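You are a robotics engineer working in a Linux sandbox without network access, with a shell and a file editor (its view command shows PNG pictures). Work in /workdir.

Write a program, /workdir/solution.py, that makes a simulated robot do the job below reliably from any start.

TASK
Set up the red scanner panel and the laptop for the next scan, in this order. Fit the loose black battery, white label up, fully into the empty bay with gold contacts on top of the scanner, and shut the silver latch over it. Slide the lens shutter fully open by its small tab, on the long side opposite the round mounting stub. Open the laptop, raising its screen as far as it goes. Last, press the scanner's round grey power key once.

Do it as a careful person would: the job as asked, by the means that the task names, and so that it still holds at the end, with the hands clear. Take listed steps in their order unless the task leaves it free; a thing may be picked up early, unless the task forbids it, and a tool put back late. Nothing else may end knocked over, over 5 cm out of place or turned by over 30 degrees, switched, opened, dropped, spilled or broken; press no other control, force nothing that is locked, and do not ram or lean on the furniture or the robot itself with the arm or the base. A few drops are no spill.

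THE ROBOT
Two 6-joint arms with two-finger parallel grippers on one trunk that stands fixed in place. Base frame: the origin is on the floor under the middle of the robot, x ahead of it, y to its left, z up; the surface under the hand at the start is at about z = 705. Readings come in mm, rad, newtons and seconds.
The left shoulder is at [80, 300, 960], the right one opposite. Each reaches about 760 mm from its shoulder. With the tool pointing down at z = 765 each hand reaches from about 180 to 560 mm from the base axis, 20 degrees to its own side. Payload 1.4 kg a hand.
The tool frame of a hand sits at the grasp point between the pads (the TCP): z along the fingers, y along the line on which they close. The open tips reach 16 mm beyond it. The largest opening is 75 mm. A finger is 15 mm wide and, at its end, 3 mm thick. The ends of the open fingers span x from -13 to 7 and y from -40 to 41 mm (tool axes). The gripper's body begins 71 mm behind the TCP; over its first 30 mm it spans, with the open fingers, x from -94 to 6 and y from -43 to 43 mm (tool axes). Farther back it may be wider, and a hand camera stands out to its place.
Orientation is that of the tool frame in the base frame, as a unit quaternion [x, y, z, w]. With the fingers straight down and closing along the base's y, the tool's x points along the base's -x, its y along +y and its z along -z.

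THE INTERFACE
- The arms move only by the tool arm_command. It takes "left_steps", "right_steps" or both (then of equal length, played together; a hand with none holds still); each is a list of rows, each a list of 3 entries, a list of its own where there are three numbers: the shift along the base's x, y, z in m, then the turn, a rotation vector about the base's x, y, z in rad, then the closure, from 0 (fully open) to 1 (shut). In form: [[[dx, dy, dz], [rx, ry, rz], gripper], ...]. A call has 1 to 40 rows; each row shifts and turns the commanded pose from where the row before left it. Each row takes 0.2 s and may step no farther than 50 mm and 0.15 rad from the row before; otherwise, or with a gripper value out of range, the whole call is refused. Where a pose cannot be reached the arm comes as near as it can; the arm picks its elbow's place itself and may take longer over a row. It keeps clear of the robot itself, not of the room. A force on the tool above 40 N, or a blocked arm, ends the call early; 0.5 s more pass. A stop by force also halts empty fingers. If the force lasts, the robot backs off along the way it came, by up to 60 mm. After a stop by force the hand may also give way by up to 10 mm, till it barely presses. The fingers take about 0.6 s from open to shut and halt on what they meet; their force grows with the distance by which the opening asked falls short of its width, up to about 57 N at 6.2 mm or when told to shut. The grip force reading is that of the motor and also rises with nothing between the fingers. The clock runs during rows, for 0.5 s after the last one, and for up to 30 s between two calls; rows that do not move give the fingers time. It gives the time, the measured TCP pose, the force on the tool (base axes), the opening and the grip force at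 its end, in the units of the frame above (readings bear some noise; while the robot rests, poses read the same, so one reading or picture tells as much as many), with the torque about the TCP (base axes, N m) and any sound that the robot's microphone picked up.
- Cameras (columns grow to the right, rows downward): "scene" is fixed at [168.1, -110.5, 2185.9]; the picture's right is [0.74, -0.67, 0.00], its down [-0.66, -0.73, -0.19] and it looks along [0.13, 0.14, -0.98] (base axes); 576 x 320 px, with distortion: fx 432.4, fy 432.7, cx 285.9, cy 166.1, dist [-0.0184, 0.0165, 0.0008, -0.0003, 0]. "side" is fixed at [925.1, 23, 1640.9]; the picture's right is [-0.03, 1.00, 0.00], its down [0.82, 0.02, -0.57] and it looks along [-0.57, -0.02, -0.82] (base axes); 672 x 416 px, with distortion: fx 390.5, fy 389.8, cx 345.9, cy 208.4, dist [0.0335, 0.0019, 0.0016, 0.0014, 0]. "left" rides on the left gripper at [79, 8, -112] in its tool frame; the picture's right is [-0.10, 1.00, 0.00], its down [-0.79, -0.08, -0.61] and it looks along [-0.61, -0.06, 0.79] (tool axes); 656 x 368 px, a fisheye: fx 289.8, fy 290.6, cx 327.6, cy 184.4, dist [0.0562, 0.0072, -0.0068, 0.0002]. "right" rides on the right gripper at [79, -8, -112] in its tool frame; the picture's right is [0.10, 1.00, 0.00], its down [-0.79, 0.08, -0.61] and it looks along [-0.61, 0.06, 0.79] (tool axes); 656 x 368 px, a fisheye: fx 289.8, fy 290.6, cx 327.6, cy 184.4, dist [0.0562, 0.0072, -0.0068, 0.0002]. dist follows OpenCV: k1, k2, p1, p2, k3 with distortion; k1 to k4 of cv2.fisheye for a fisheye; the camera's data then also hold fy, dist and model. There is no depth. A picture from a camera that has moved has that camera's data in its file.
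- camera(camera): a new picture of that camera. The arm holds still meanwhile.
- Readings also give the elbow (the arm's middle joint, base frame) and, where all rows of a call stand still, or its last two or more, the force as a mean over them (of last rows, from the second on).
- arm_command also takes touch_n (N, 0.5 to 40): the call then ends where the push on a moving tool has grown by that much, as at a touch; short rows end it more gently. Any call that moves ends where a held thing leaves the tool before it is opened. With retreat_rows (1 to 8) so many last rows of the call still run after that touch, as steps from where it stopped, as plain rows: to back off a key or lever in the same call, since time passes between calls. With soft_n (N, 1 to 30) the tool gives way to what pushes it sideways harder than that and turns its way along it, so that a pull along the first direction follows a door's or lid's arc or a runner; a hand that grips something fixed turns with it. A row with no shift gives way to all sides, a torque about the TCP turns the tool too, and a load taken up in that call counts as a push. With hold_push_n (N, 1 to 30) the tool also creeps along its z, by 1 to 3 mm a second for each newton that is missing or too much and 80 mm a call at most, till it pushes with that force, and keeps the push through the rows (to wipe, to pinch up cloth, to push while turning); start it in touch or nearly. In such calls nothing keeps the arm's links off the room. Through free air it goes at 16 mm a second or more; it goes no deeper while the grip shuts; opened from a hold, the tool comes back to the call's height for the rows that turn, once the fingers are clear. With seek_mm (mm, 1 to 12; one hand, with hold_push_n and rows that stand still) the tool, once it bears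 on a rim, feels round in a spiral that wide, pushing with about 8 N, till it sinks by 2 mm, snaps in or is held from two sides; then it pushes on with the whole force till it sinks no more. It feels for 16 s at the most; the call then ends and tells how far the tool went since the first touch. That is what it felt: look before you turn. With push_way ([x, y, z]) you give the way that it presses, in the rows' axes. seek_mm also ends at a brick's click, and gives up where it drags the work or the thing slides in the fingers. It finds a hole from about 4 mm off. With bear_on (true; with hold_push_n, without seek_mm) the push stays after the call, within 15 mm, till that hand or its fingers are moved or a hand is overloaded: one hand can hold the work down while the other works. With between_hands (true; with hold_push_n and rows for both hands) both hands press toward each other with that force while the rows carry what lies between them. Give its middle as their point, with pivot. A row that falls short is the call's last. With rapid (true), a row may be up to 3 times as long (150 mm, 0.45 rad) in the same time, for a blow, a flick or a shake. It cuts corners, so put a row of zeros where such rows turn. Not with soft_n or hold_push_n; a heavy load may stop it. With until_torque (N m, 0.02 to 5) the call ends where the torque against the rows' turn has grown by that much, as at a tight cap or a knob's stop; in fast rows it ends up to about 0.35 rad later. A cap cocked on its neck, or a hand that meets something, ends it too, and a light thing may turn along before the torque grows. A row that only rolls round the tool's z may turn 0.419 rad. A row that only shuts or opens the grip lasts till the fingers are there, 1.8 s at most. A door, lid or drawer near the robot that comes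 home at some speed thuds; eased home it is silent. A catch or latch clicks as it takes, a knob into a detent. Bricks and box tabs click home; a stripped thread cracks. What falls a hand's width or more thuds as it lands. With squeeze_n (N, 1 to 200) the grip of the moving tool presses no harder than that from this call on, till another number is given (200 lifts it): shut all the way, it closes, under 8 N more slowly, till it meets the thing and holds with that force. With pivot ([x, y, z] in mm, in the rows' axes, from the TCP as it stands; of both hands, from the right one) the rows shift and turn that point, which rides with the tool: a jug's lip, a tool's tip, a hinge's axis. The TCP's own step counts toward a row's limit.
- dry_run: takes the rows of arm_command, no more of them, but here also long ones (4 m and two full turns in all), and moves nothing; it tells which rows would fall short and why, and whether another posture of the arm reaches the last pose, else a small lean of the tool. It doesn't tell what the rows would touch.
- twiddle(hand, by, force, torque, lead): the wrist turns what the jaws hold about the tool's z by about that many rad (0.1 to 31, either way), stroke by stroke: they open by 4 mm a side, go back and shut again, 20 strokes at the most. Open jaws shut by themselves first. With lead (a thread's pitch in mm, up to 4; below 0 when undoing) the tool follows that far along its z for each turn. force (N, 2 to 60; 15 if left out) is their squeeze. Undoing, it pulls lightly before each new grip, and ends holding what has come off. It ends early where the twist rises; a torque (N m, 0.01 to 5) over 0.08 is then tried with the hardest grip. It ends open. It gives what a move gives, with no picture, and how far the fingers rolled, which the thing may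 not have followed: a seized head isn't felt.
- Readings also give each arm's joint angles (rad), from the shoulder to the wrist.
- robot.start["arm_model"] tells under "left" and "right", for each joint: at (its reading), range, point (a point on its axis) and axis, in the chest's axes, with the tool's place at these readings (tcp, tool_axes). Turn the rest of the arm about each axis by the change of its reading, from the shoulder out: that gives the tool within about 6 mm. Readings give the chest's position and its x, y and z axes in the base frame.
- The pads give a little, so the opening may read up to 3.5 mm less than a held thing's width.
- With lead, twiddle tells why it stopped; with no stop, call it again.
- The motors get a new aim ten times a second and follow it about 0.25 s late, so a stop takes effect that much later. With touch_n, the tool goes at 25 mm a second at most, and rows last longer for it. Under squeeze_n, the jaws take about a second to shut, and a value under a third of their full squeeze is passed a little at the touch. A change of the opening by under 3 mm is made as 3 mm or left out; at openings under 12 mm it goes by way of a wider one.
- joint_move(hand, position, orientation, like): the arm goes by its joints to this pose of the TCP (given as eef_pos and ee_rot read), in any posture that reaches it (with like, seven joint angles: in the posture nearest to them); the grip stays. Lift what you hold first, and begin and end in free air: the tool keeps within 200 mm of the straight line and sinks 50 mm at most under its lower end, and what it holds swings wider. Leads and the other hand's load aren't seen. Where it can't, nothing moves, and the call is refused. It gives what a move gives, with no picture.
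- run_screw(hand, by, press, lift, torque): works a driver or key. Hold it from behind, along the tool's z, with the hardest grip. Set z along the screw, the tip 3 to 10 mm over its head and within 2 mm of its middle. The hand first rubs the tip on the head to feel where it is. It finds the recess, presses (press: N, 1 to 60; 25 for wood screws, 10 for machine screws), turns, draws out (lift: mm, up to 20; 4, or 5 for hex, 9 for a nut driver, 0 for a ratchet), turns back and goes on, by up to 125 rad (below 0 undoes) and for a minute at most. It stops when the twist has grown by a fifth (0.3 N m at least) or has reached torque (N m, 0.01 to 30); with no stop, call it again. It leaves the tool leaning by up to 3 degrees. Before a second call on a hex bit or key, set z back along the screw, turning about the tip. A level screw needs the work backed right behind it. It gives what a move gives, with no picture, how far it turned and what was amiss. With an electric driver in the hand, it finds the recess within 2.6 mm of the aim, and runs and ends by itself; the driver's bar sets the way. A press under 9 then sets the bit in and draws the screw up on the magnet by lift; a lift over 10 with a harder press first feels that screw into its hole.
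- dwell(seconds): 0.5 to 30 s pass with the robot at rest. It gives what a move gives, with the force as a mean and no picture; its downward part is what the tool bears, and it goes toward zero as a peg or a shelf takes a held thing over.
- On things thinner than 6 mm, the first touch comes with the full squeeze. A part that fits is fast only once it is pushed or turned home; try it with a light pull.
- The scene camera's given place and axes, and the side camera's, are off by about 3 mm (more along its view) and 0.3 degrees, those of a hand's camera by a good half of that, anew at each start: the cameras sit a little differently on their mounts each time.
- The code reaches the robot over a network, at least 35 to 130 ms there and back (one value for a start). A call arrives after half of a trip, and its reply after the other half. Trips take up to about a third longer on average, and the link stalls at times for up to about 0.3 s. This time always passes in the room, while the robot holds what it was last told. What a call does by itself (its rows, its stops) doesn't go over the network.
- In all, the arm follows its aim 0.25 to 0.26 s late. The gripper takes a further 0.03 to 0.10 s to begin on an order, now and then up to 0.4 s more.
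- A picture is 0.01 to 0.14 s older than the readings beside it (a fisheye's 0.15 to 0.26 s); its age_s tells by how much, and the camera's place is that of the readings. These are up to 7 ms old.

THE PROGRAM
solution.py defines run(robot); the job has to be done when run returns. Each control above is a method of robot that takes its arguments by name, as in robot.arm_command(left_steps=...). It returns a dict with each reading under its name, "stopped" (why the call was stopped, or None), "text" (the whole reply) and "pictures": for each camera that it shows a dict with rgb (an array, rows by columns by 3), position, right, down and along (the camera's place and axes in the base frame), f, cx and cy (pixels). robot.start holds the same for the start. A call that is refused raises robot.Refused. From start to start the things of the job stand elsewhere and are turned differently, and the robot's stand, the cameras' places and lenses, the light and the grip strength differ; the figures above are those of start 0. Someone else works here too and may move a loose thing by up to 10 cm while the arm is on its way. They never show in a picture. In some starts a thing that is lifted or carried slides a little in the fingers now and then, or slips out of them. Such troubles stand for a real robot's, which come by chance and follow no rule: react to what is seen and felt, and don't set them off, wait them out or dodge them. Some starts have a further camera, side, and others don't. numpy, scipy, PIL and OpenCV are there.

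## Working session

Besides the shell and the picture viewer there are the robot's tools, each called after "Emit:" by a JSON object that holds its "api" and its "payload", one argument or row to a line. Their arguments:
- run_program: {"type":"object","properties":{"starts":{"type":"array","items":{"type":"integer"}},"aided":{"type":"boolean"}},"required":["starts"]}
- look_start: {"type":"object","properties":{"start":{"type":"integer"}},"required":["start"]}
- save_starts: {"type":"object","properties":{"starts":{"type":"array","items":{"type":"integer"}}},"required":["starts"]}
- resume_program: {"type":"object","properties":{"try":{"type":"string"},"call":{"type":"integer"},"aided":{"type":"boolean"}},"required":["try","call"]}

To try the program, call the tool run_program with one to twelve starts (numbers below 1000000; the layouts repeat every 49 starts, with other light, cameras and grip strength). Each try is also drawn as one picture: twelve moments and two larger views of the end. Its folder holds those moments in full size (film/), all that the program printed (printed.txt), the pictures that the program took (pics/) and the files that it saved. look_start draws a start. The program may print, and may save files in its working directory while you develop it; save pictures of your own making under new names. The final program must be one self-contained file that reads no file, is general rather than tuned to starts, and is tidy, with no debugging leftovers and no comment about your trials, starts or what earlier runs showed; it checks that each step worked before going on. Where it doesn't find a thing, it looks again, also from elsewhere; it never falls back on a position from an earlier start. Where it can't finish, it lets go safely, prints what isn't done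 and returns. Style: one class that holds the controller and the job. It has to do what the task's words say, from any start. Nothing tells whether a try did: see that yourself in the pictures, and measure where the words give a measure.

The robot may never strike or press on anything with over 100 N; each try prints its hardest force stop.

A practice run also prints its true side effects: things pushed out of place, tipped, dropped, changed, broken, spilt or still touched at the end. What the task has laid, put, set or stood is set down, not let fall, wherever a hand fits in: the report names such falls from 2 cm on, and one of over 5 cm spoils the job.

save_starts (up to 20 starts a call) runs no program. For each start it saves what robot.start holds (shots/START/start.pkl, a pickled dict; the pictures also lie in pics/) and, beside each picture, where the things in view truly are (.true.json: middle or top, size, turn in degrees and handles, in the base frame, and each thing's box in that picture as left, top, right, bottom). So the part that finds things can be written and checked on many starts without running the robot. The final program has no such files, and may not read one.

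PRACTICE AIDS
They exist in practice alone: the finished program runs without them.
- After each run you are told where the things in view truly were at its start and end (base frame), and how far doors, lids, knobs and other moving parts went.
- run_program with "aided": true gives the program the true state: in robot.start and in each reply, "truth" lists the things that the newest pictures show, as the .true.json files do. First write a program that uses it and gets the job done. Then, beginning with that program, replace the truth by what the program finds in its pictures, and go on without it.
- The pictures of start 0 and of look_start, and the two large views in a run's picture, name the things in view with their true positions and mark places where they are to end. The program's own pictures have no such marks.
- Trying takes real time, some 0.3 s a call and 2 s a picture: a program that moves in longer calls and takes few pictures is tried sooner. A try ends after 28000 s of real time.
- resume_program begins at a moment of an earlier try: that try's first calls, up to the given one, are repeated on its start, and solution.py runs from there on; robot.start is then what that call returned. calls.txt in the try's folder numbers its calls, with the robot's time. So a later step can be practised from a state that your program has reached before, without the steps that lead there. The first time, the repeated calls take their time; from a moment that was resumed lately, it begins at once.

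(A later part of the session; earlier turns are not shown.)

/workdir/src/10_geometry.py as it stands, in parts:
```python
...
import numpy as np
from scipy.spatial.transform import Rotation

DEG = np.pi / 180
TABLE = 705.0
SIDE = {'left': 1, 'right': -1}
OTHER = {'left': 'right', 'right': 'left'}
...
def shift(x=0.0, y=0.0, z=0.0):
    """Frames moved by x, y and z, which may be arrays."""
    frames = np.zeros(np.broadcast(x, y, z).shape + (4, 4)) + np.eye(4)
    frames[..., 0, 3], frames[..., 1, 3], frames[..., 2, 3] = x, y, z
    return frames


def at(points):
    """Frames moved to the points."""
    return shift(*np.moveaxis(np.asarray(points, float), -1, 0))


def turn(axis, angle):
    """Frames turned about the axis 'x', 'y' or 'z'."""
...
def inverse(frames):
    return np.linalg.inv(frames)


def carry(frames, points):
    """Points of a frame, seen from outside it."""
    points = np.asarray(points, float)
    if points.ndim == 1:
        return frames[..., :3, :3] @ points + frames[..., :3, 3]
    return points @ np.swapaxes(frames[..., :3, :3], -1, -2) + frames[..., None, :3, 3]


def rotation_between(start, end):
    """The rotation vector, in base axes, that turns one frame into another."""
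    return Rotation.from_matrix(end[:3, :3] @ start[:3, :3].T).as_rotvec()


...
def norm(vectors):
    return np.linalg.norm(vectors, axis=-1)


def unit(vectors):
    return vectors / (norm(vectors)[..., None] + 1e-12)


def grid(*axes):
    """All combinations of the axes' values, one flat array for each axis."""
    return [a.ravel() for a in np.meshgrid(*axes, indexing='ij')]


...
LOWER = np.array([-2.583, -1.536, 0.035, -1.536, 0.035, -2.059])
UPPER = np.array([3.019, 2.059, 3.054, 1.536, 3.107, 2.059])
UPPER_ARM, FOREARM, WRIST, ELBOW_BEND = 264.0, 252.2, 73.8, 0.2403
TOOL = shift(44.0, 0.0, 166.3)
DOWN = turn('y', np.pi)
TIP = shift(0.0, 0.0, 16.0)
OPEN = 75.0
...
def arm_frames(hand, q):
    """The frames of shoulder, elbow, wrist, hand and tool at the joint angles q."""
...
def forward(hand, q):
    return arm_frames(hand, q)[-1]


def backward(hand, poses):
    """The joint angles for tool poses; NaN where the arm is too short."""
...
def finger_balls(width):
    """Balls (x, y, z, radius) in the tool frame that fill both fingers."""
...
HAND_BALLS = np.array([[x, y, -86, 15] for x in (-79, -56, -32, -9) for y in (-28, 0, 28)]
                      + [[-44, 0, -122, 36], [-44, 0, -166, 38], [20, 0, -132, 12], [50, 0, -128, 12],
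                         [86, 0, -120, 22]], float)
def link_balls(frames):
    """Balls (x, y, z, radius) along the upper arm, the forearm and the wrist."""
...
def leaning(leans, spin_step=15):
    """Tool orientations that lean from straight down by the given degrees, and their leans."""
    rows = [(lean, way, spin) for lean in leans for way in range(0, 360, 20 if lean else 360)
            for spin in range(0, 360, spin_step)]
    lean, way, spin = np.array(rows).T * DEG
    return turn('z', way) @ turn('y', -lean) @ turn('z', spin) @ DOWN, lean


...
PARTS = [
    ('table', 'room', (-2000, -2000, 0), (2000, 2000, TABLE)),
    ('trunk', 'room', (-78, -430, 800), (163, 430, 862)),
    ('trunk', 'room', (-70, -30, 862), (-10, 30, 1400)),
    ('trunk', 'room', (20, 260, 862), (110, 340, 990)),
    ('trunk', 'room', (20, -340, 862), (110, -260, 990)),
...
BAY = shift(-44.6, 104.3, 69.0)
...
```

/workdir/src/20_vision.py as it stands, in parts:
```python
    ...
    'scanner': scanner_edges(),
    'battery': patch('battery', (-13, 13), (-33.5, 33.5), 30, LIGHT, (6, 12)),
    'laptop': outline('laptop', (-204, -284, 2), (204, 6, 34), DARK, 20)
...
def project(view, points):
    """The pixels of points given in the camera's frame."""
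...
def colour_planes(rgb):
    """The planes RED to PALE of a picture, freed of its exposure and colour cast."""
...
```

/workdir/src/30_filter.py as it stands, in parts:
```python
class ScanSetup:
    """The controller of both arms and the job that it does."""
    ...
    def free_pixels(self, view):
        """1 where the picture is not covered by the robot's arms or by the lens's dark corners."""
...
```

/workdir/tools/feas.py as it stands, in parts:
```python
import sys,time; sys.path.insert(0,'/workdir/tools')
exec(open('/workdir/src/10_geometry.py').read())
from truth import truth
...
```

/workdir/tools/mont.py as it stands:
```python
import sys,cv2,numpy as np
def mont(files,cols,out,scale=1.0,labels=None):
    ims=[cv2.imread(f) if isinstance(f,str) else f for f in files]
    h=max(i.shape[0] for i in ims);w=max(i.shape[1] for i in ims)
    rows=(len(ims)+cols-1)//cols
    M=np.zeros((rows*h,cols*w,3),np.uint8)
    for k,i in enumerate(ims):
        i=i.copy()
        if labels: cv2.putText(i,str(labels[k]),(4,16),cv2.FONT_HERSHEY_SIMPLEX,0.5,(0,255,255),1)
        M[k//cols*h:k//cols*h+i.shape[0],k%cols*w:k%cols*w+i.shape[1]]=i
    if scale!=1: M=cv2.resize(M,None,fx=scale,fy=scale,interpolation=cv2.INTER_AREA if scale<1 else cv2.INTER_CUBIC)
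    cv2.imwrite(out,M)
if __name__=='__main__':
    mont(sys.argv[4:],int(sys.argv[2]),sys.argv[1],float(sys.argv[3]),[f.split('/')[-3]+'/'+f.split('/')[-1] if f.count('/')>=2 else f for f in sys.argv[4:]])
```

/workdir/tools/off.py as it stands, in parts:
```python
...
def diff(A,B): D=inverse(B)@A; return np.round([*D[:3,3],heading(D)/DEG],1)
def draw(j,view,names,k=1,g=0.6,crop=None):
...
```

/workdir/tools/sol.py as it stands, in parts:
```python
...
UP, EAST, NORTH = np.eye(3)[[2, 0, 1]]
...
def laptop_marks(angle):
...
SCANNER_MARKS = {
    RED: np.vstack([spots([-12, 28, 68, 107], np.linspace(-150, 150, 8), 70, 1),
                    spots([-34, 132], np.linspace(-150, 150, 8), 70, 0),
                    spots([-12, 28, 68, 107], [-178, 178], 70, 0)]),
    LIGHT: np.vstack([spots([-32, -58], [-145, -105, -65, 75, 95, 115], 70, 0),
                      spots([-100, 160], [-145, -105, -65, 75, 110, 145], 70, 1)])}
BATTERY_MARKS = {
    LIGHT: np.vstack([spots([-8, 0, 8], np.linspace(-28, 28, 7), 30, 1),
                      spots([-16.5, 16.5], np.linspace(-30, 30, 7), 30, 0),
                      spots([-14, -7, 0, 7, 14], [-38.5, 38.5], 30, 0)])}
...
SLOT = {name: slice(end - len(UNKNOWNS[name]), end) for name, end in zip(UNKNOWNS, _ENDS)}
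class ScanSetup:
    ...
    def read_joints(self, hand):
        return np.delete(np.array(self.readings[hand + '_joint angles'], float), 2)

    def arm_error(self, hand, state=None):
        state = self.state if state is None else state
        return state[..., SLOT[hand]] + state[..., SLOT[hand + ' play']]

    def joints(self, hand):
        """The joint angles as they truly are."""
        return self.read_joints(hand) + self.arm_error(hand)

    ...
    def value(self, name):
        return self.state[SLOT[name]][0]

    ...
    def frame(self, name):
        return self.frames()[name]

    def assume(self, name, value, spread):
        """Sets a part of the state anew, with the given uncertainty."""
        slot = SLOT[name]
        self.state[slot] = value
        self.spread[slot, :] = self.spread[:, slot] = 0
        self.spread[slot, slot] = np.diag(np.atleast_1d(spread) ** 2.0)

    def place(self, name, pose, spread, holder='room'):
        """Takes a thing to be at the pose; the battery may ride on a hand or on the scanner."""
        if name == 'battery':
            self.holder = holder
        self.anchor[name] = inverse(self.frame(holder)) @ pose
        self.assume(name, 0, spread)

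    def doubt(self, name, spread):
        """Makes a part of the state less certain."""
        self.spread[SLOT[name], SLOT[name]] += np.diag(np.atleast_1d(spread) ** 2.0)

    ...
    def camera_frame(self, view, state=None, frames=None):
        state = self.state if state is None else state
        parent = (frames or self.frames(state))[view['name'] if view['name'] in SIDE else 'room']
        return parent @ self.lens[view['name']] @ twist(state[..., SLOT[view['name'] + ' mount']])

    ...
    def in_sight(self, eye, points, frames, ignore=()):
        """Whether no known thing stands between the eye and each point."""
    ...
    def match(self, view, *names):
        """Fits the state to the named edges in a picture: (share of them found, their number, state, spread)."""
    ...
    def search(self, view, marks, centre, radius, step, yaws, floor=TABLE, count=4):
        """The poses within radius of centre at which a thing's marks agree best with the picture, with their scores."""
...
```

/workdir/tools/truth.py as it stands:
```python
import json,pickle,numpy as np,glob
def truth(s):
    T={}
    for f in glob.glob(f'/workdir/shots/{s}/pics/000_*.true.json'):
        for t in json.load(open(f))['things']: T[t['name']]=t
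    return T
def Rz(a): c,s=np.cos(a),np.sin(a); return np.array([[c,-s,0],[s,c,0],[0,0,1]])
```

```bash
cd /workdir; cat > src/40_motion.py <<'E'

    # ----------------------------------------------------------------------- planning

    def clearance(self, hand, q, width, touch=(), moved=None):
        """The least gap between the arm at the joint angles q and all else; the fingers may meet the parts in touch."""
        frames = {**self.frames(), **(moved or {})}
        arm, fingers = arm_frames(hand, q), finger_balls(width)
        if self.holder == hand and 'battery' not in (moved or {}):
            load = carry(inverse(frames[hand]) @ frames.pop('battery'),
                         np.column_stack(grid((-12, 12), np.linspace(-35, 35, 6), (7, 23))))
            fingers = np.vstack([fingers, np.column_stack([load, np.full(len(load), 7)])])
        balls, links = np.vstack([fingers + [0, 0, 0, 1], HAND_BALLS + [0, 0, 0, 5]]), link_balls(arm)
        centres = np.concatenate([carry(arm[-1], balls[:, :3]), links[..., 2:, :3]], -2)
        radii = np.concatenate([balls[:, 3], links.reshape(-1, 4)[2:9, 3] + 5])
        gap = (norm(centres[..., len(balls) - 1, None, :] - links[..., :8, :3]) - links[..., :8, 3]).min(-1) - 12
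        for part, name, low, high in PARTS:
            if frames.get(name) is not None:
                first = len(fingers) if part in touch else 0
                local = carry(inverse(frames[name]), centres[..., first:, :])
                beyond = np.maximum(np.maximum(low - local, local - high), 0)
                gap = np.minimum(gap, (np.sqrt(np.einsum('...i,...i', beyond, beyond)) - radii[first:]).min(-1))
        other = arm_frames(OTHER[hand], self.joints(OTHER[hand]))
        for ball in np.vstack([link_balls(other)[::2], [[*carry(other[-1], [-10, 0, -75]), 105]]]):
            gap = np.minimum(gap, (norm(centres[..., len(fingers):, :] - ball[:3]) - 45).min(-1) - ball[3])
        return gap

    def joint_room(self, hand, q):
        """How far the joints are from their ends and the elbow from full stretch."""
        read = q - self.state[SLOT[hand]]
        room = np.minimum(read - LOWER, UPPER - read)
        room[..., 2] = np.minimum(room[..., 2], read[..., 2] - ELBOW_BEND - 0.1)
        return np.nan_to_num(room.min(-1), nan=-1)

    def rate(self, hand, paths, width, touch=(), moved=None, margin=0.0):
        """A score for each path of tool poses, by its joint room and clearance; -inf where it cannot be done."""
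        q = backward(hand, paths)
        room, score = self.joint_room(hand, q).min(-1), np.full(len(paths), -np.inf)
        rows = np.flatnonzero(room > 0.05)
        for part in np.array_split(rows, len(rows) // 300 + 1) if len(rows) else ():
            here = {name: frame[part] if np.ndim(frame) == 4 else frame for name, frame in (moved or {}).items()}
            gap = self.clearance(hand, q[part], width, touch, here).min(-1) - margin
            score[part] = np.where(gap > 0, 30 * np.minimum(room[part], 0.3) + np.minimum(gap, 12), -np.inf)
        return score

    def best_path(self, paths, cost, width, hands=SIDE, **limits):
        """The hand and the index of the best of the paths, or (None, None)."""
        scores = {hand: self.rate(hand, paths, width, **limits) - cost for hand in hands}
        hand = max(scores, key=lambda h: scores[h].max() + 2 * self.is_out(h))
        return (hand, int(scores[hand].argmax())) if np.isfinite(scores[hand].max()) else (None, None)

    def is_out(self, hand):
        return np.abs(self.read_joints(hand) - PARK).max() > 0.2

    def route(self, hand, goal):
        """Joint angles that lead clear of everything from the arm's present ones to the goal."""
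        ends, width = np.array([self.joints(hand), goal]), max(self.width(hand), OPEN * (1 - self.closure[hand]))
        poses, gaps = forward(hand, ends), self.clearance(hand, ends, width)
        nodes = [ends, [PARK]] + [backward(hand, shift(z=up) @ poses @ shift(z=-back))
                                  for up, back in zip(*grid((0, 35, 80, 150), (0, 50, 120))) if up or back]
        blend = self.random.uniform(0, 1, (60, 1))
        nodes.append(ends[0] * blend + ends[1] * (1 - blend) + self.random.normal(-0.1, 0.4, (60, 6)))
        nodes = np.vstack(nodes)
        usable = self.joint_room(hand, nodes) > 0.03
        usable[usable] = self.clearance(hand, nodes[usable], width) > 10
        nodes = np.vstack([ends, nodes[2:][usable[2:]]])
        length = norm((nodes[:, None] - nodes) * JOINT_LEVER) + 10
        proven = set()
        while True:
            before = dijkstra(length, indices=1, return_predecessors=True)[1]
            if before[0] < 0:
                return None
            chain = [0]
            while chain[-1] != 1:
                chain.append(before[chain[-1]])
            for a, b in set(zip(chain, chain[1:])) - proven:
                q = np.linspace(nodes[a], nodes[b], int(length[a, b] / 12) + 3)
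                away = norm(forward(hand, q)[:, None, :3, 3] - poses[:, :3, 3])
                wanted = np.minimum(np.minimum(gaps - 2.5 + 0.2 * np.maximum(away - 25, 0), 18).min(1), 18)
                if (self.clearance(hand, q, width) < wanted).any():
                    length[a, b] = length[b, a] = 0
                    break
                proven.add((a, b))
            else:
                return nodes[chain[1:]]

    # ------------------------------------------------------------------------- moving

    def play(self, hand, path, pace=40.0, still=1, **options):
        """Commands the arm through the joint angles, pace mm a row; False if it was stopped or fell short."""
        corners = np.vstack([self.aim[hand], np.clip(path, LOWER + 0.01, UPPER - 0.01)])
        corners[:, 2] = np.maximum(corners[:, 2], ELBOW_BEND + 0.06)
        fine = np.vstack([np.linspace(a, b, 12, endpoint=False) for a, b in zip(corners, corners[1:])] + [corners[-1]])
        poses = forward(hand, fine)
        angles = Rotation.from_matrix(poses[1:, :3, :3] @ poses[:-1, :3, :3].transpose(0, 2, 1)).magnitude()
        effort = np.maximum(norm(np.diff(poses[:, :3, 3], axis=0)) / pace, angles / min(0.12, pace / 150))
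        effort = np.concatenate([[0], np.cumsum(effort + 1e-9)])
        marks = np.linspace(0, effort[-1], int(np.ceil(effort[-1])) + 1)
        q = np.column_stack([np.interp(marks, effort, column) for column in fine.T])
        q = np.vstack([q] + [q[-1]] * still)
        poses = forward(hand, q)
        rows = [[((b - a)[:3, 3] / 1000).tolist(), rotation_between(a, b).tolist(), self.closure[hand]]
                for a, b in zip(poses, poses[1:])]
        for first in range(0, len(rows), 40):
            self.readings = self.robot.arm_command(**{hand + '_steps': rows[first:first + 40]}, **options)
            self.aim[hand] = q[min(first + 40, len(rows))]
            if self.readings['stopped'] or 'out of reach' in self.readings['text']:
                self.aim[hand], self.lead[hand] = self.read_joints(hand), np.zeros(6)
                return False
        return True

    def grip(self, hand, width, **options):
        """Opens or shuts the fingers to the width."""
        self.closure[hand] = float(np.clip(1 - width / OPEN, 0, 1))
        self.play(hand, [self.aim[hand]], still=3, **options)

    def wanted_joints(self, hand, poses):
        """The joint readings at which the tool is truly at the poses."""
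        q = backward(hand, poses) - self.arm_error(hand)
        if np.isnan(q).any():
            raise RuntimeError('a pose is out of reach')
        return q

    def move(self, hand, *poses, pace=20.0, **options):
        """Takes the tool along straight lines through the poses."""
        corners = [forward(hand, self.aim[hand] - self.lead[hand] + self.arm_error(hand)), *poses]
        path = []
        for a, b in zip(corners, corners[1:]):
            for share in np.linspace(0, 1, int(norm((b - a)[:3, 3]) / 15) + 2)[1:]:
                path.append(a + (b - a) * share)
                path[-1][:3, :3] = Rotation.from_rotvec(share * rotation_between(a, b)).as_matrix() @ a[:3, :3]
        return self.play(hand, self.wanted_joints(hand, np.array(path)) + self.lead[hand], pace, **options)

    def miss(self, hand, pose):
        """How far the tool's tip and its turn, taken at 60 mm, are from the pose."""
        tool = self.tool(hand)
        return max(norm(((tool - pose) @ TIP)[:3, 3]), 60 * norm(rotation_between(tool, pose)))

    def settle(self, hand, pose, within=1.0, tries=4):
        """Lets the command run ahead of the soft joints till the tool, in free air, is at the pose."""
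        for _ in range(tries):
            if self.miss(hand, pose) < within:
                break
            wanted = self.wanted_joints(hand, pose)
            lead = self.aim[hand] - self.read_joints(hand)
            self.lead[hand] = np.clip(lead, -0.08, 0.08)
            self.play(hand, [wanted + self.lead[hand]], 10)
        self.lead[hand] = np.clip(self.aim[hand] - self.read_joints(hand), -0.08, 0.08)

    def travel(self, hand, goal, width=None):
        """Takes the hand through free air to a pose or to joint angles; the other hand makes room first."""
        if np.ndim(goal) == 2:
            self.park(OTHER[hand])
            goal = backward(hand, goal)
        if width is not None:
            self.closure[hand] = 1 - width / OPEN
        for _ in range(3):
            route = self.route(hand, goal)
            if route is not None:
                self.lead[hand] = np.zeros(6)
                if self.play(hand, route - self.arm_error(hand), 40):
                    return
        raise RuntimeError(f'the {hand} arm finds no free way')

    def park(self, hand):
        if self.is_out(hand):
            self.travel(hand, PARK + self.arm_error(hand))
E
python3 - <<'E'
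p='/workdir/src/10_geometry.py'; s=open(p).read()
s=s.replace("from scipy.spatial.transform","from scipy.sparse.csgraph import dijkstra\nfrom scipy.spatial.transform")
s=s.replace("TOOL = shift(44.0","PARK = np.array([-0.75, -0.55, 2.0, 0.92, np.pi / 2, 0.0])\nJOINT_LEVER = np.array([450, 450, 350, 200, 200, 100])\nTOOL = shift(44.0")
open(p,'w').write(s)
E
cat > src/50_find.py <<'E'

    # ------------------------------------------------------------------ finding things

    def detect(self, view, name, centre=(450, 0), radius=750, floor=TABLE):
        """Searches a picture for a thing that stands on the floor height within radius of centre."""
        marks, step, yaws, spread, enough = {
            'scanner': (SCANNER_MARKS, 10, range(0, 360, 6), [8, 8, 1, 0, 0, 0.06], 1.45),
            'laptop': (laptop_marks(self.value('lid')), 12, range(0, 360, 6), [12, 12, 1, 0, 0, 0.06], 1.42),
            'battery': (BATTERY_MARKS, 3.5, range(0, 180, 10), [3, 3, 0.5, 0.005, 0.005, 0.1], 1.72)}[name]
        before, results = (self.state.copy(), self.spread.copy(), dict(self.anchor), self.holder), []
        for score, pose in self.search(view, marks, centre, radius, step, np.array(yaws) * DEG, floor):
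            self.place(name, pose, spread)
            self.forget_camera_link(view, name)
            share, count, state, new_spread = self.match(view, name)
            if count >= 16 and score + share > enough:
                results.append((score + share, (state, new_spread, dict(self.anchor), self.holder)))
            self.state, self.spread = before[0].copy(), before[1].copy()
        self.state, self.spread, self.anchor, self.holder = max(results, key=lambda r: r[0])[1] if results else before
        return bool(results)

    def forget_camera_link(self, view, name):
        """A thing that a camera has just found shares that camera's error: move the two together."""
        slot = SLOT[name]
        values, axes = np.linalg.eigh(self.spread)
        root = axes * np.sqrt(np.maximum(values, 0))
        camera, thing = self.camera_frame(view), self.frame(name)
        ray = thing[:3, 3] - camera[:3, 3]
        moved = inverse(thing) @ self.camera_frame(view, self.state + 1e-3 * root.T) @ inverse(camera) @ thing / 1e-3
        ray = thing[:3, :3].T @ ray
        root[slot][:2] += (moved[:, :2, 3] - moved[:, 2:3, 3] * ray[:2] / ray[2]).T
        root[slot][5] += moved[:, 1, 0]
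        self.spread = root @ root.T

    def inspect(self, point, towards=UP, distances=(100, 150), hands=SIDE, shun=None):
        """A picture of the point by a hand camera, taken from about the direction towards."""
        turns, _ = leaning((0, 20, 40, 60, 80), 30)
        poses = np.concatenate([at(point) @ turns @ shift(z=-distance) for distance in distances])
        eyes = carry(poses, HAND_BALLS[-1, :3])
        cost = 25 * np.arccos(np.clip(unit(eyes - point) @ unit(np.asarray(towards)), -1, 1))
        cost += norm(eyes - point) / 30 + np.where(self.in_sight(eyes, point, self.frames()), 0, np.inf)
        if shun is not None:
            cost += 20 * np.exp(-norm(eyes - shun) / 60)
        best = (-np.inf, None, None)
        for hand in hands:
            way = np.nan_to_num(norm((backward(hand, poses) - self.joints(hand)) * JOINT_LEVER))
            score = self.rate(hand, poses[:, None], self.width(hand), margin=25) - cost - way / 80
            score += 6 * self.is_out(hand)
            if score.max() > best[0]:
                best = score.max(), hand, poses[score.argmax()]
        if best[1] is None:
            raise RuntimeError('no hand can get a view')
        self.travel(*best[1:])
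        return self.look(best[1])

    def survey(self):
        """Takes the hands out of the way and finds the scanner, the laptop and the battery."""
        for hand in SIDE:
            self.move(hand, shift(z=110) @ self.tool(hand), pace=40, still=0)
            self.play(hand, [PARK])
        views = [self.look(camera) for camera in self.fixed_cameras]
        for name in ('scanner', 'laptop', 'battery'):
            for view in views:
                if name in self.anchor:
                    self.correct(view, name)
                else:
                    self.detect(view, name)
E
cat > tools/dbg.py <<'E'


import pickle, time
class Dbg(ScanSetup):
    def __init__(s, robot):
        s.views = []; s.T = {}; s.t0 = time.time()
        if 'scene' not in robot.start['pictures']: robot.start['pictures']['scene'] = None
        super().__init__(robot)
    def look(s, camera):
        v = super().look(camera)
        s.views.append(dict(pic={k: x for k, x in v.items() if k not in ('planes', 'free')}, **s.snapshot()))
        return v
    def snapshot(s):
        d = {k: x for k, x in s.__dict__.items() if k not in ('robot', 'views', 'T', 't0')}
        d['readings'] = {k: x for k, x in s.readings.items() if k not in ('pictures', 'truth', 'arm_model')}
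        return pickle.loads(pickle.dumps(d))
    def correct(s, view, *names, **kw):
        m = s.match(view, *names); ok = super().correct(view, *names, **kw)
        print('  see', len(s.views) - 1, view['name'], names, '%.2f' % m[0], m[1], ok)
        return ok
    def play(s, hand, *a, **kw):
        ok = super().play(hand, *a, **kw)
        extra = [l for l in s.readings['text'].split('\n') if l.split(':')[0] not in s.readings and l.strip()]
        if extra or not ok: print('  !!', hand, s.readings['t'], s.readings['stopped'], ' | '.join(extra)[:300])
        return ok
    def show(s, hand, pose=None, tag=''):
        r = s.readings; o = '%s %s t%.0f' % (tag, hand[0], r['t'])
        if pose is not None: o += ' err %s %s' % (np.round((s.tool(hand) - pose)[:3, 3], 1), np.round(rotation_between(pose, s.tool(hand)) / DEG, 1))
        print(o, 'F', r[hand + '_ft_force'], 'w', r[hand + '_width'], r[hand + '_finger_force'])
    def rel(s, a, b):
        D = inverse(a) @ b
        return np.round(np.r_[D[:3, 3], Rotation.from_matrix(D[:3, :3]).as_rotvec() / DEG], 1)
    def dump(s):
        s.views.append(dict(pic=None, **s.snapshot())); pickle.dump(s.views, open('views.pkl', 'wb'))
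E
cat > exp/e6.py <<'E'
def run(robot):
    j = Dbg(robot)
    try: job(j)
    except Exception:
        import traceback; traceback.print_exc()
    j.dump()
def job(j):
    j.survey()
    for n in ('scanner','laptop','battery'): print(n, j.rel(np.eye(4), j.frame(n)))
    if j.frame('battery')[0,1] < 0: j.anchor['battery'] = j.anchor['battery'] @ turn('z', np.pi); j.assume('battery',0,[8,8,.5,.005,.005,.05])
    h='left'
    v=j.inspect(carry(j.frame('scanner'),[20,30,72]),hands=[h]); j.correct(v,'scanner'); j.correct(v,'battery')
    flip,pitch=grid([-1,1],np.arange(-30,31,10)*DEG)
    G=shift(0,0,10+16*np.cos(pitch)+np.where(pitch>0,6.5,-5)*np.sin(pitch))@turn('z',flip*np.pi/2)@turn('y',-pitch)@DOWN
    B=j.frame('battery'); bay=j.frame('scanner')@BAY
    sc=sum(j.rate(h,np.stack([P@G,shift(z=45)@P@G],1),w,('battery',),{'battery':P}) for P,w in((B,60),(bay,46)))-10*np.abs(pitch+0.15)
    k=sc.argmax(); g=G[k]; print(flip[k],pitch[k]/DEG,sc[k])
    j.travel(h,shift(z=70)@B@g,60); j.show(h,shift(z=70)@B@g,'pre')
    v=j.look(h); j.correct(v,'battery') or print(j.detect(v,'battery',B[:2,3],120)); j.correct(v,'scanner')
    for up in (28,0):
        P=shift(z=up)@j.frame('battery')@g; j.move(h,P); j.show(h,P,'mv')
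        for i in range(3): j.settle(h,P,0.3,1); j.show(h,P,' st')
        v=j.look(h); j.correct(v,'battery'); print(j.rel(j.tool(h)@inverse(g),j.frame('battery')))
    j.grip(h,0); j.show(h,P,'grip')
    j.place('battery',j.frame('battery'),[2,2,2,.03,.03,.05],h)
    j.move(h,shift(z=40)@P); j.show(h,shift(z=40)@P,'lift')
    v=j.look(h); j.correct(v,'battery'); print(j.rel(j.tool(h)@inverse(g),j.frame('battery')))
    def goal(x,y,z): return j.frame('scanner')@BAY@shift(x,y,z)@inverse(j.frame('battery'))@j.tool(h)
    def see():
        v=j.look(h); j.doubt('battery',[.2,.5,.5,.01,.003,.003]); j.correct(v,'scanner','battery'); print('  in bay',j.rel(j.frame('scanner')@BAY,j.frame('battery')))
    j.travel(h,goal(0,10,60)); see()
    for y,z in ((6,30),(0,11),(0,10)):
        P=goal(0,y,z); j.move(h,P); j.show(h,P,'mv')
        for i in range(3): j.settle(h,P,0.3,1); j.show(h,P,' st')
        see()
    for z in (6,3,0,-3,-6,-10,-15):
        P=goal(0,0,z); j.move(h,P,pace=3,still=2); j.show(h,P,'down %d'%z); see()
    j.move(h,goal(0,0,0),pace=5); j.grip(h,48); see()
    j.place('battery',j.frame('battery'),[1,1,1,.02,.02,.02])
    j.move(h,shift(z=50)@j.tool(h)); see()
    v=j.inspect(carry(j.frame('scanner'),[-44,104,102]),towards=j.frame('scanner')[:3,:3]@[-1,0,0.8],distances=(60,100)); j.correct(v,'scanner','battery');print('  in bay',j.rel(j.frame('scanner')@BAY,j.frame('battery')))
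E
cat > tools/build.sh <<'E'
#!/bin/bash
# build.sh [experiment]: concatenates src/*.py (and the debug class plus an experiment) into solution.py
cd /workdir; cat src/*.py > tools/sol.py
if [ -n "$1" ]; then cat src/*.py tools/dbg.py $1 > solution.py; else cp tools/sol.py solution.py; fi
python3 -m py_compile solution.py
E
tools/build.sh exp/e6.py
```

```text
(no output)
```

Emit:
{"api": "run_program", "payload": {
  "starts": [0]
}}

```text
start 0: the program ran to its end; ended at 66 s after 61 calls; force stops 0; side effects: none; picture: runs/010_start0/film.png
truly, at the start (base frame, mm): red scanner panel middle [337.0, -48.0, 755.0], turned -78.0 degrees; battery latch middle [386.0, -25.0, 811.0], turned to 90.0 degrees (shut 0.0, open 90.0); lens shutter middle [350.0, -174.0, 742.0], slid to 0.0 (shut 0.0, open 34.0); laptop lid middle [737.0, 140.0, 815.0], turned to 30.0 degrees (shut 0.0, open 110.0); scanner power key middle [209.0, -35.0, 775.0], slid to -0.0 (shut 0.0, open 2.0); battery pack middle [300.0, 200.0, 720.0], turned -90.0 degrees; scanner scan key middle [248.0, -27.0, 775.0], slid to -0.0 (shut 0.0, open 2.0); laptop space key middle [698.0, 196.0, 738.0], slid to -0.0 (shut 0.0, open 2.0); laptop middle [714.0, 168.0, 725.0], turned -87.0 degrees; laptop escape key middle [788.0, 316.0, 738.0], slid to -0.0 (shut 0.0, open 2.0); laptop cord middle [616.0, 431.0, 540.0]; laptop enter key middle [742.0, 60.0, 738.0], slid to -0.0 (shut 0.0, open 2.0)
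truly, at the end (base frame, mm): red scanner panel middle [337.0, -48.0, 755.0], turned -78.0 degrees; battery latch middle [386.0, -25.0, 811.0], turned to 90.0 degrees (shut 0.0, open 90.0); lens shutter middle [350.0, -174.0, 742.0], slid to 0.0 (shut 0.0, open 34.0); laptop lid middle [737.0, 140.0, 815.0], turned to 30.0 degrees (shut 0.0, open 110.0); scanner power key middle [209.0, -35.0, 775.0], slid to -0.0 (shut 0.0, open 2.0); battery pack middle [426.0, 16.0, 792.0], turned -78.0 degrees; scanner scan key middle [248.0, -27.0, 775.0], slid to -0.0 (shut 0.0, open 2.0); laptop space key middle [698.0, 196.0, 738.0], slid to -0.0 (shut 0.0, open 2.0); laptop middle [714.0, 168.0, 725.0], turned -87.0 degrees; laptop enter key middle [742.0, 60.0, 738.0], slid to -0.0 (shut 0.0, open 2.0); laptop power key middle [834.0, -34.0, 738.0], slid to -0.0 (shut 0.0, open 2.0)
truly, parts that move: battery latch turns from 0 (shut) to 90 (open) degrees: 90 at the start, 90 to 90 on the way, 90 at the end; lens shutter slides from 0 (shut) to 34 (open) mm: 0 at the start, 0 to 0 on the way, 0 at the end; laptop lid turns from 0 (shut) to 110 (open) degrees: 30 at the start, 30 to 30 on the way, 30 at the end; scanner power key slides from 0 (shut) to 2 (open) mm: -0 at the start, -0 to -0 on the way, -0 at the end; scanner scan key slides from 0 (shut) to 2 (open) mm: -0 at the start, -0 to -0 on the way, -0 at the end; laptop space key slides from 0 (shut) to 2 (open) mm: -0 at the start, -0 to -0 on the way, -0 at the end; laptop escape key slides from 0 (shut) to 2 (open) mm: -0 at the start, -0 to -0 on the way, -0 at the end; laptop enter key slides from 0 (shut) to 2 (open) mm: -0 at the start, -0 to -0 on the way, -0 at the end
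, -4.3, -1.9] w 37.8 57.0
 st l t37 err [-2.9  1.1 -3.7] [0.2 0.6 0.2] F [1.4, -0.7, -3.7] w 37.8 56.7
  see 8 left ('scanner', 'battery') 0.85 56 True
  in bay [-1.7  2.9 25.3 -0.3  0.4  0.1]
mv l t38 err [3.9 0.  5.7] [-0.2 -0.4  0.2] F [5.3, -2.2, -2.3] w 37.8 57.2
 st l t39 err [-0.5 -1.  -0.2] [ 0.1 -0.  -0.1] F [5.2, -3.0, -2.4] w 37.8 57.1
 st l t40 err [-0.3  0.  -0.9] [ 0.1  0.  -0.1] F [6.7, -3.5, -2.4] w 37.8 56.7
 st l t42 err [-0.1 -0.8 -1. ] [-0.4  0.1  0.1] F [6.4, -3.3, -2.6] w 37.8 57.0
  see 9 left ('scanner', 'battery') 0.92 56 True
  in bay [ 1.3 -0.8  9.  -0.  -0.4  0. ]
mv l t43 err [-1.8 -0.6 -0.7] [0.  0.1 0. ] F [-0.8, -0.4, -4.1] w 37.8 57.2
 st l t44 err [ 0.7 -0.   2.6] [-0.1 -0.1  0.2] F [-1.5, 0.4, -3.4] w 37.8 57.6
 st l t45 err [ 0.2 -0.6  2.6] [-0.1 -0.2 -0.3] F [-2.9, 1.3, -3.4] w 37.8 57.3
 st l t46 err [0.9 0.  0.8] [-0.2 -0.3 -0.2] F [2.9, -2.9, -1.9] w 37.8 57.2
  see 10 left ('scanner', 'battery') 0.90 56 True
  in bay [ 1.   0.9 10.5  0.4 -0.4 -0.3]
down 6 l t48 err [ 0.4 -0.4  3.4] [-0.2 -0.3 -0.2] F [-1.8, 0.4, -1.5] w 37.8 57.1
  see 11 left ('scanner', 'battery') 0.94 58 True
  in bay [ 0.9  0.9  9.3  0.6 -0.3 -0.2]
down 3 l t49 err [ 1.6 -1.1  5.2] [-0.4 -0.9 -0.2] F [2.3, -1.3, -1.4] w 37.8 57.1
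  see 12 left ('scanner', 'battery') 0.98 62 True
  in bay [ 1.8  2.2  7.9  1.1 -0.6 -0.2]
down 0 l t51 err [ 0.2 -0.7  5. ] [-0.  -0.5 -0.2] F [-4.7, 3.2, -2.1] w 37.8 56.6
  see 13 left ('scanner', 'battery') 0.98 61 True
  in bay [ 0.5  0.5  4.3  0.8 -0.  -0.3]
down -3 l t52 err [ 0.2 -0.4  6.4] [ 0.2 -0.7 -0.3] F [-4.2, 3.5, -2.3] w 37.8 57.1
  see 14 left ('scanner', 'battery') 0.98 61 True
  in bay [ 0.7  1.1  3.2  1.1 -0.  -0.3]
down -6 l t54 err [ 1.  -0.6  6.2] [ 0.3 -0.8 -0.2] F [-6.5, 4.5, -2.2] w 37.8 57.0
  see 15 left ('scanner', 'battery') 0.98 61 True
  in bay [ 0.9  1.5 -0.2  1.1  0.1 -0.2]
down -10 l t56 err [ 1.1 -1.1  9.6] [ 0.3 -0.9 -0.2] F [-5.2, 2.0, -0.3] w 37.8 56.8
  see 16 left ('scanner', 'battery') 0.98 61 True
  in bay [ 1.1  2.  -0.7  1.2  0.1 -0.2]
down -15 l t57 err [ 2.1 -0.2 13.3] [-0.2 -0.8 -0. ] F [-5.2, 3.7, 1.1] w 37.8 56.7
  see 17 left ('scanner', 'battery') 0.79 62 True
  in bay [ 1.1  2.7 -1.5  0.9 -0.4 -0.1]
  see 18 left ('scanner', 'battery') 0.79 56 True
  in bay [-0.2  1.6  2.1  0.8  0.2 -0.1]
  see 19 left ('scanner', 'battery') 0.93 81 True
  in bay [-0.3  0.9  0.9  0.4  0.3 -0.2]
  see 20 left ('scanner', 'battery') 0.93 89 True
  in bay [-0.5 -1.8  3.3 -1.2  0.5  0.2]
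```

```bash
cd /workdir; head -42 runs/010_start0/printed.txt | cut -c1-150; cat >> tools/off.py <<'E'
def load(run): return pickle.load(open(f'/workdir/runs/{run}/views.pkl','rb'))
def restore(d):
    """(job, view) as they were when the picture was taken"""
    j=ScanSetup.__new__(ScanSetup); j.__dict__.update({k:x for k,x in pickle.loads(pickle.dumps(d)).items() if k!='pic'})
    if d['pic'] is None: return j,None
    v=dict(d['pic']); v['planes']=colour_planes(v['rgb']); v['free']=j.free_pixels(v); return j,v
E
cat > /tmp/a.py <<'E'
from off import *
V=load('010_start0'); out=[]
for i in (4,10,19,20):
    j,v=restore(V[i]); names=('scanner','battery'); j.correct(v,*names); out.append(draw(j,v,names,1.35))
mont(out,2,'../v/a.png')
E
cd tools; python3 - < /tmp/a.py
```

```text
  see 1 side ('scanner',) 0.85 120 True
  see 1 side ('laptop',) 1.00 42 True
  see 1 side ('battery',) 1.00 36 True
scanner [332.6 -48.3 704.6   0.    0.  -78. ]
laptop [849.1 144.7 706.5   0.   -0.  -87.2]
battery [295.1 200.6 704.8   0.    0.   89.7]
  see 2 left ('scanner',) 0.98 96 True
  see 2 left ('battery',) 1.00 11 False
1 0.0 27.032441039729346
pre l t17 err [-2.4 -2.2 -1. ] [-0.1  0.7  0. ] F [3.0, -2.0, -1.1] w 60.2 0.0
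  see 3 left ('battery',) 0.89 32 True
  see 3 left ('scanner',) 0.86 49 True
mv l t19 err [ 2.2 -2.8  3.7] [-0.5 -0.3  0.1] F [-0.3, -0.8, 2.7] w 60.2 0.2
 st l t20 err [-0.2 -0.2 -1.2] [ 0.1 -0.2  0. ] F [1.3, -1.2, 1.3] w 60.2 0.0
 st l t21 err [-0.2 -0.1 -1.2] [ 0.1 -0.2 -0.1] F [-0.2, -0.8, 1.5] w 60.2 0.1
 st l t22 err [-1.3  1.5 -0.9] [0.2 0.2 0. ] F [-3.8, -0.2, 0.8] w 60.2 0.0
  see 4 left ('battery',) 0.67 24 True
[  1.6   2.  -27.3   0.2  -0.3   0.4]
mv l t23 err [0.4 0.5 1.7] [ 0.3  0.2 -0.2] F [-3.3, -0.1, 3.6] w 60.2 0.0
 st l t24 err [ 0.5 -0.   0.4] [ 0.  -0.1 -0.1] F [-0.2, -1.2, 1.3] w 60.2 0.1
 st l t25 err [ 0.3 -0.5  0.4] [ 0.  -0.1 -0.1] F [0.5, -0.6, 1.4] w 60.2 0.1
 st l t26 err [ 1.4 -0.1 -0. ] [-0.2 -0.3  0.1] F [0.0, 0.1, 2.1] w 60.2 0.0
  see 5 left ('battery',) 0.67 24 True
[-0.7 -1.4 -0.1 -0.3  0.3 -0.1]
grip l t28 err [ 0.5 -0.   0.2] [-0.2 -0.2  0.2] F [-1.2, 0.0, 2.3] w 37.8 57.4
lift l t30 err [-5.7  2.8 -7.8] [0.3 1.2 0.1] F [0.1, 0.2, -5.2] w 37.8 56.9
  see 6 left ('battery',) 0.83 24 True
[ 0.9 -0.8 -0.4  0.1  0.6  0.5]
  see 7 left ('scanner', 'battery') 0.89 58 True
  in bay [-1.3 11.  56.9  0.5  0.4  0.1]
mv l t34 err [ 1.9  1.9 -2.5] [ 0.7 -0.1  0.3] F [2.9, -0.8, -1.6] w 37.8 57.1
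 st l t35 err [-0.3 -0.1 -2.3] [ 0.4  0.2 -0.3] F [3.3, -1.0, -1.7] w 37.8 57.4
 st l t36 err [-2.3  1.3 -8.8] [ 0.3  0.6 -0.2] F [6.6, -4.3, -1.9] w 37.8 57.0
 st l t37 err [-2.9  1.1 -3.7] [0.2 0.6 0.2] F [1.4, -0.7, -3.7] w 37.8 56.7
  see 8 left ('scanner', 'battery') 0.85 56 True
  in bay [-1.7  2.9 25.3 -0.3  0.4  0.1]
mv l t38 err [3.9 0.  5.7] [-0.2 -0.4  0.2] F [5.3, -2.2, -2.3] w 37.8 57.2
 st l t39 err [-0.5 -1.  -0.2] [ 0.1 -0.  -0.1] F [5.2, -3.0, -2.4] w 37.8 57.1
 st l t40 err [-0.3  0.  -0.9] [ 0.1  0.  -0.1] F [6.7, -3.5, -2.4] w 37.8 56.7
 st l t42 err [-0.1 -0.8 -1. ] [-0.4  0.1  0.1] F [6.4, -3.3, -2.6] w 37.8 57.0
  see 9 left ('scanner', 'battery') 0.92 56 True
  in bay [ 1.3 -0.8  9.  -0.  -0.4  0. ]
```

View /workdir/v/a.png

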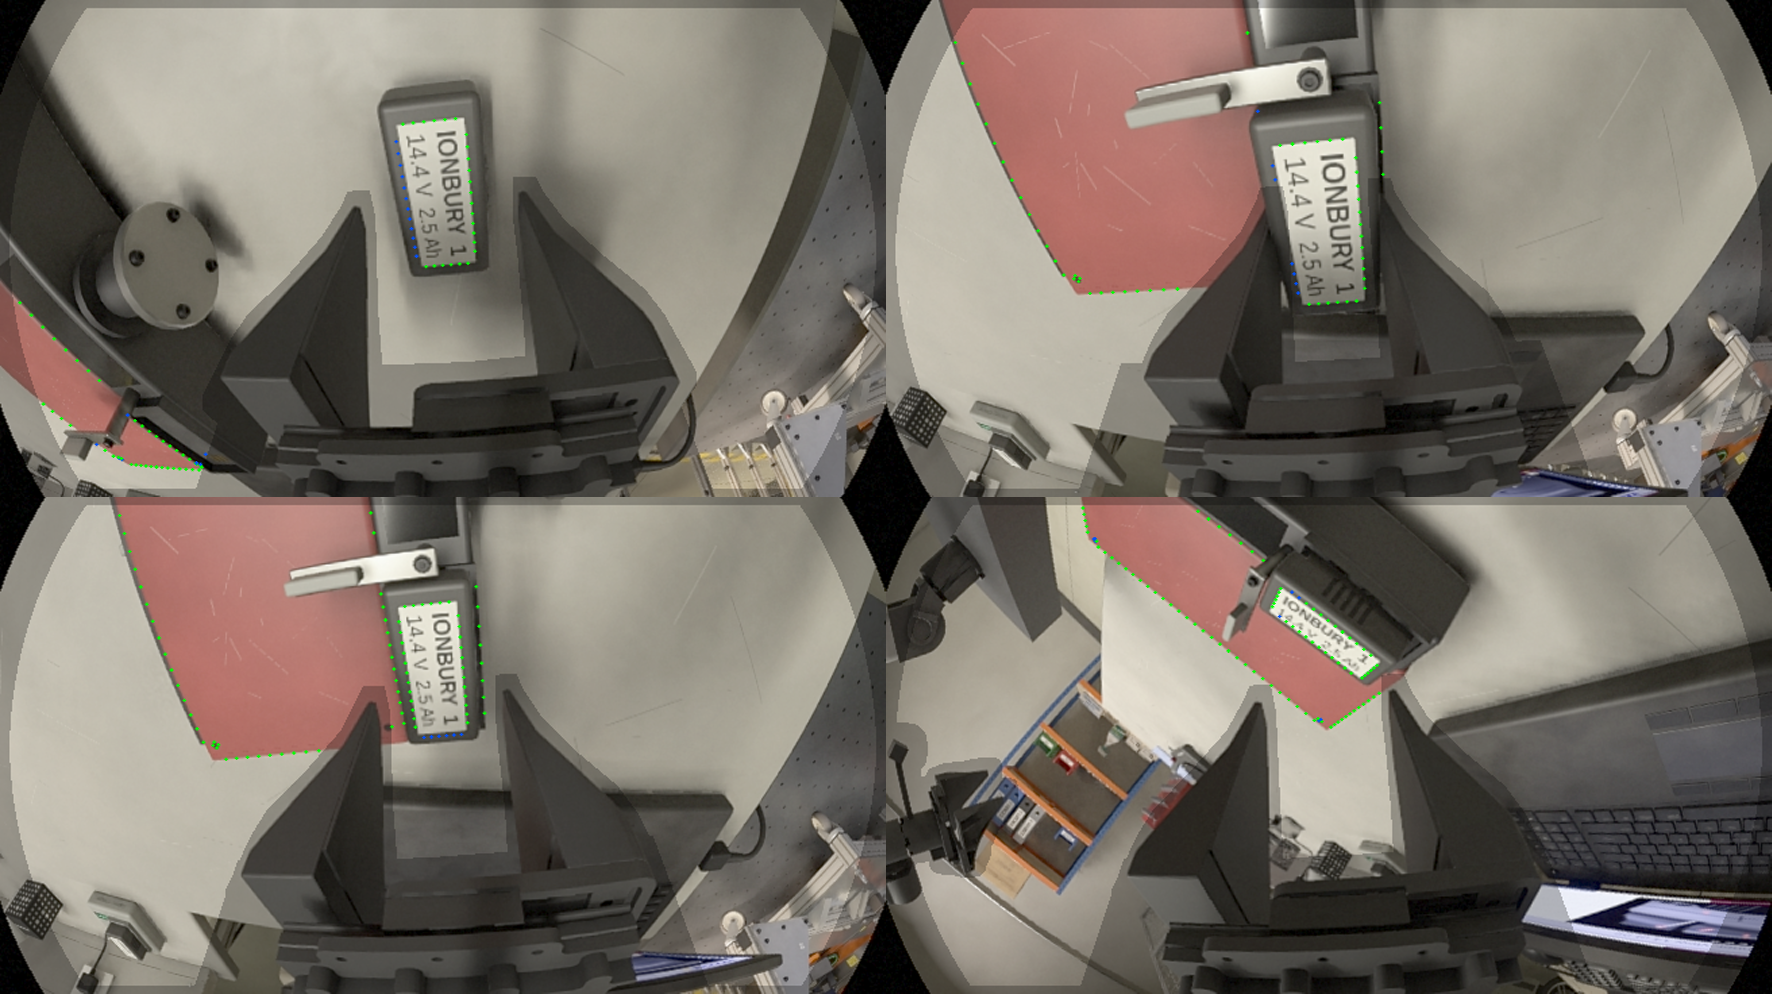

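```bash
cd /workdir; cat >> tools/off.py <<'E'
def ortho(j,view,frame,o,ex,ey,ur,vr,k=5,g=0.45,step=10):
    us=np.arange(ur[0],ur[1],1/k); vs=np.arange(vr[1],vr[0],-1/k); U,W=np.meshgrid(us,vs)
    P=np.array(o,float)+U[...,None]*np.array(ex,float)+W[...,None]*np.array(ey,float)
    im=cv2.remap(view['rgb'],project(view,carry(inverse(j.camera_frame(view))@frame,P.reshape(-1,3))).reshape(U.shape+(2,)).astype(np.float32),None,cv2.INTER_CUBIC)
    im=im[...,::-1].astype(np.float32); im=(255*np.clip(im/max(np.percentile(im,97),1),0,1)**g).astype(np.uint8).copy()
    for u in range(int(np.ceil(ur[0]/step))*step,int(ur[1]),step):
        x=int((u-ur[0])*k); cv2.putText(im,str(u),(x-10,im.shape[0]-4),0,0.35,(255,0,0))
        for w in range(int(np.ceil(vr[0]/step))*step,int(vr[1]),step): cv2.circle(im,(x,int((vr[1]-w)*k)),1,(0,255,0),-1)
    for w in range(int(np.ceil(vr[0]/step))*step,int(vr[1]),step): cv2.putText(im,str(w),(0,int((vr[1]-w)*k)+3),0,0.35,(255,0,0))
    return im
E
sed -i "s/patch('battery', (-13, 13), (-33.5, 33.5)/patch('battery', (-12.3, 12.3), (-33, 33)/" src/20_vision.py; tools/build.sh
cat > /tmp/a.py <<'E'
from off import *
V=load('010_start0'); out=[]
for i,n in ((3,'battery'),(4,'battery'),(19,'battery'),(20,'battery')):
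    j,v=restore(V[i]); j.doubt('battery',[3,3,3,.03,.03,.03] if i>5 else [0]*6); j.correct(v,'scanner','battery'); F=j.frame('battery'); print(np.round(carry(inverse(F),j.camera_frame(v)[:3,3])), diff(F,j.frame('scanner')@BAY))
    out.append(ortho(j,v,F,[0,0,30],[0,1,0],[-1,0,0],(-60,60),(-32,32),6,0.5))
out.append(ortho(j,v,F,[-19,0,0],[0,1,0],[0,0,1],(-60,60),(-20,44),6,0.4))
out.append(ortho(j,v,j.frame('scanner'),[-66,0,0],[0,1,0],[0,0,1],(44,164),(50,114),6,0.4))
mont(out,2,'../v/a.png')
E
cd tools; python3 - < /tmp/a.py
```

```text
[ -6. -79. 209.] [-207.4  -89.3  -69.   -12. ]
[ -9. -78. 166.] [-208.1  -88.4  -69.4  -12.3]
[-11. -75. 196.] [-0.2 -0.1  0.4 -0.3]
[-180.    5.  160.] [ 0.1 -2.9  4.4  1.1]
```

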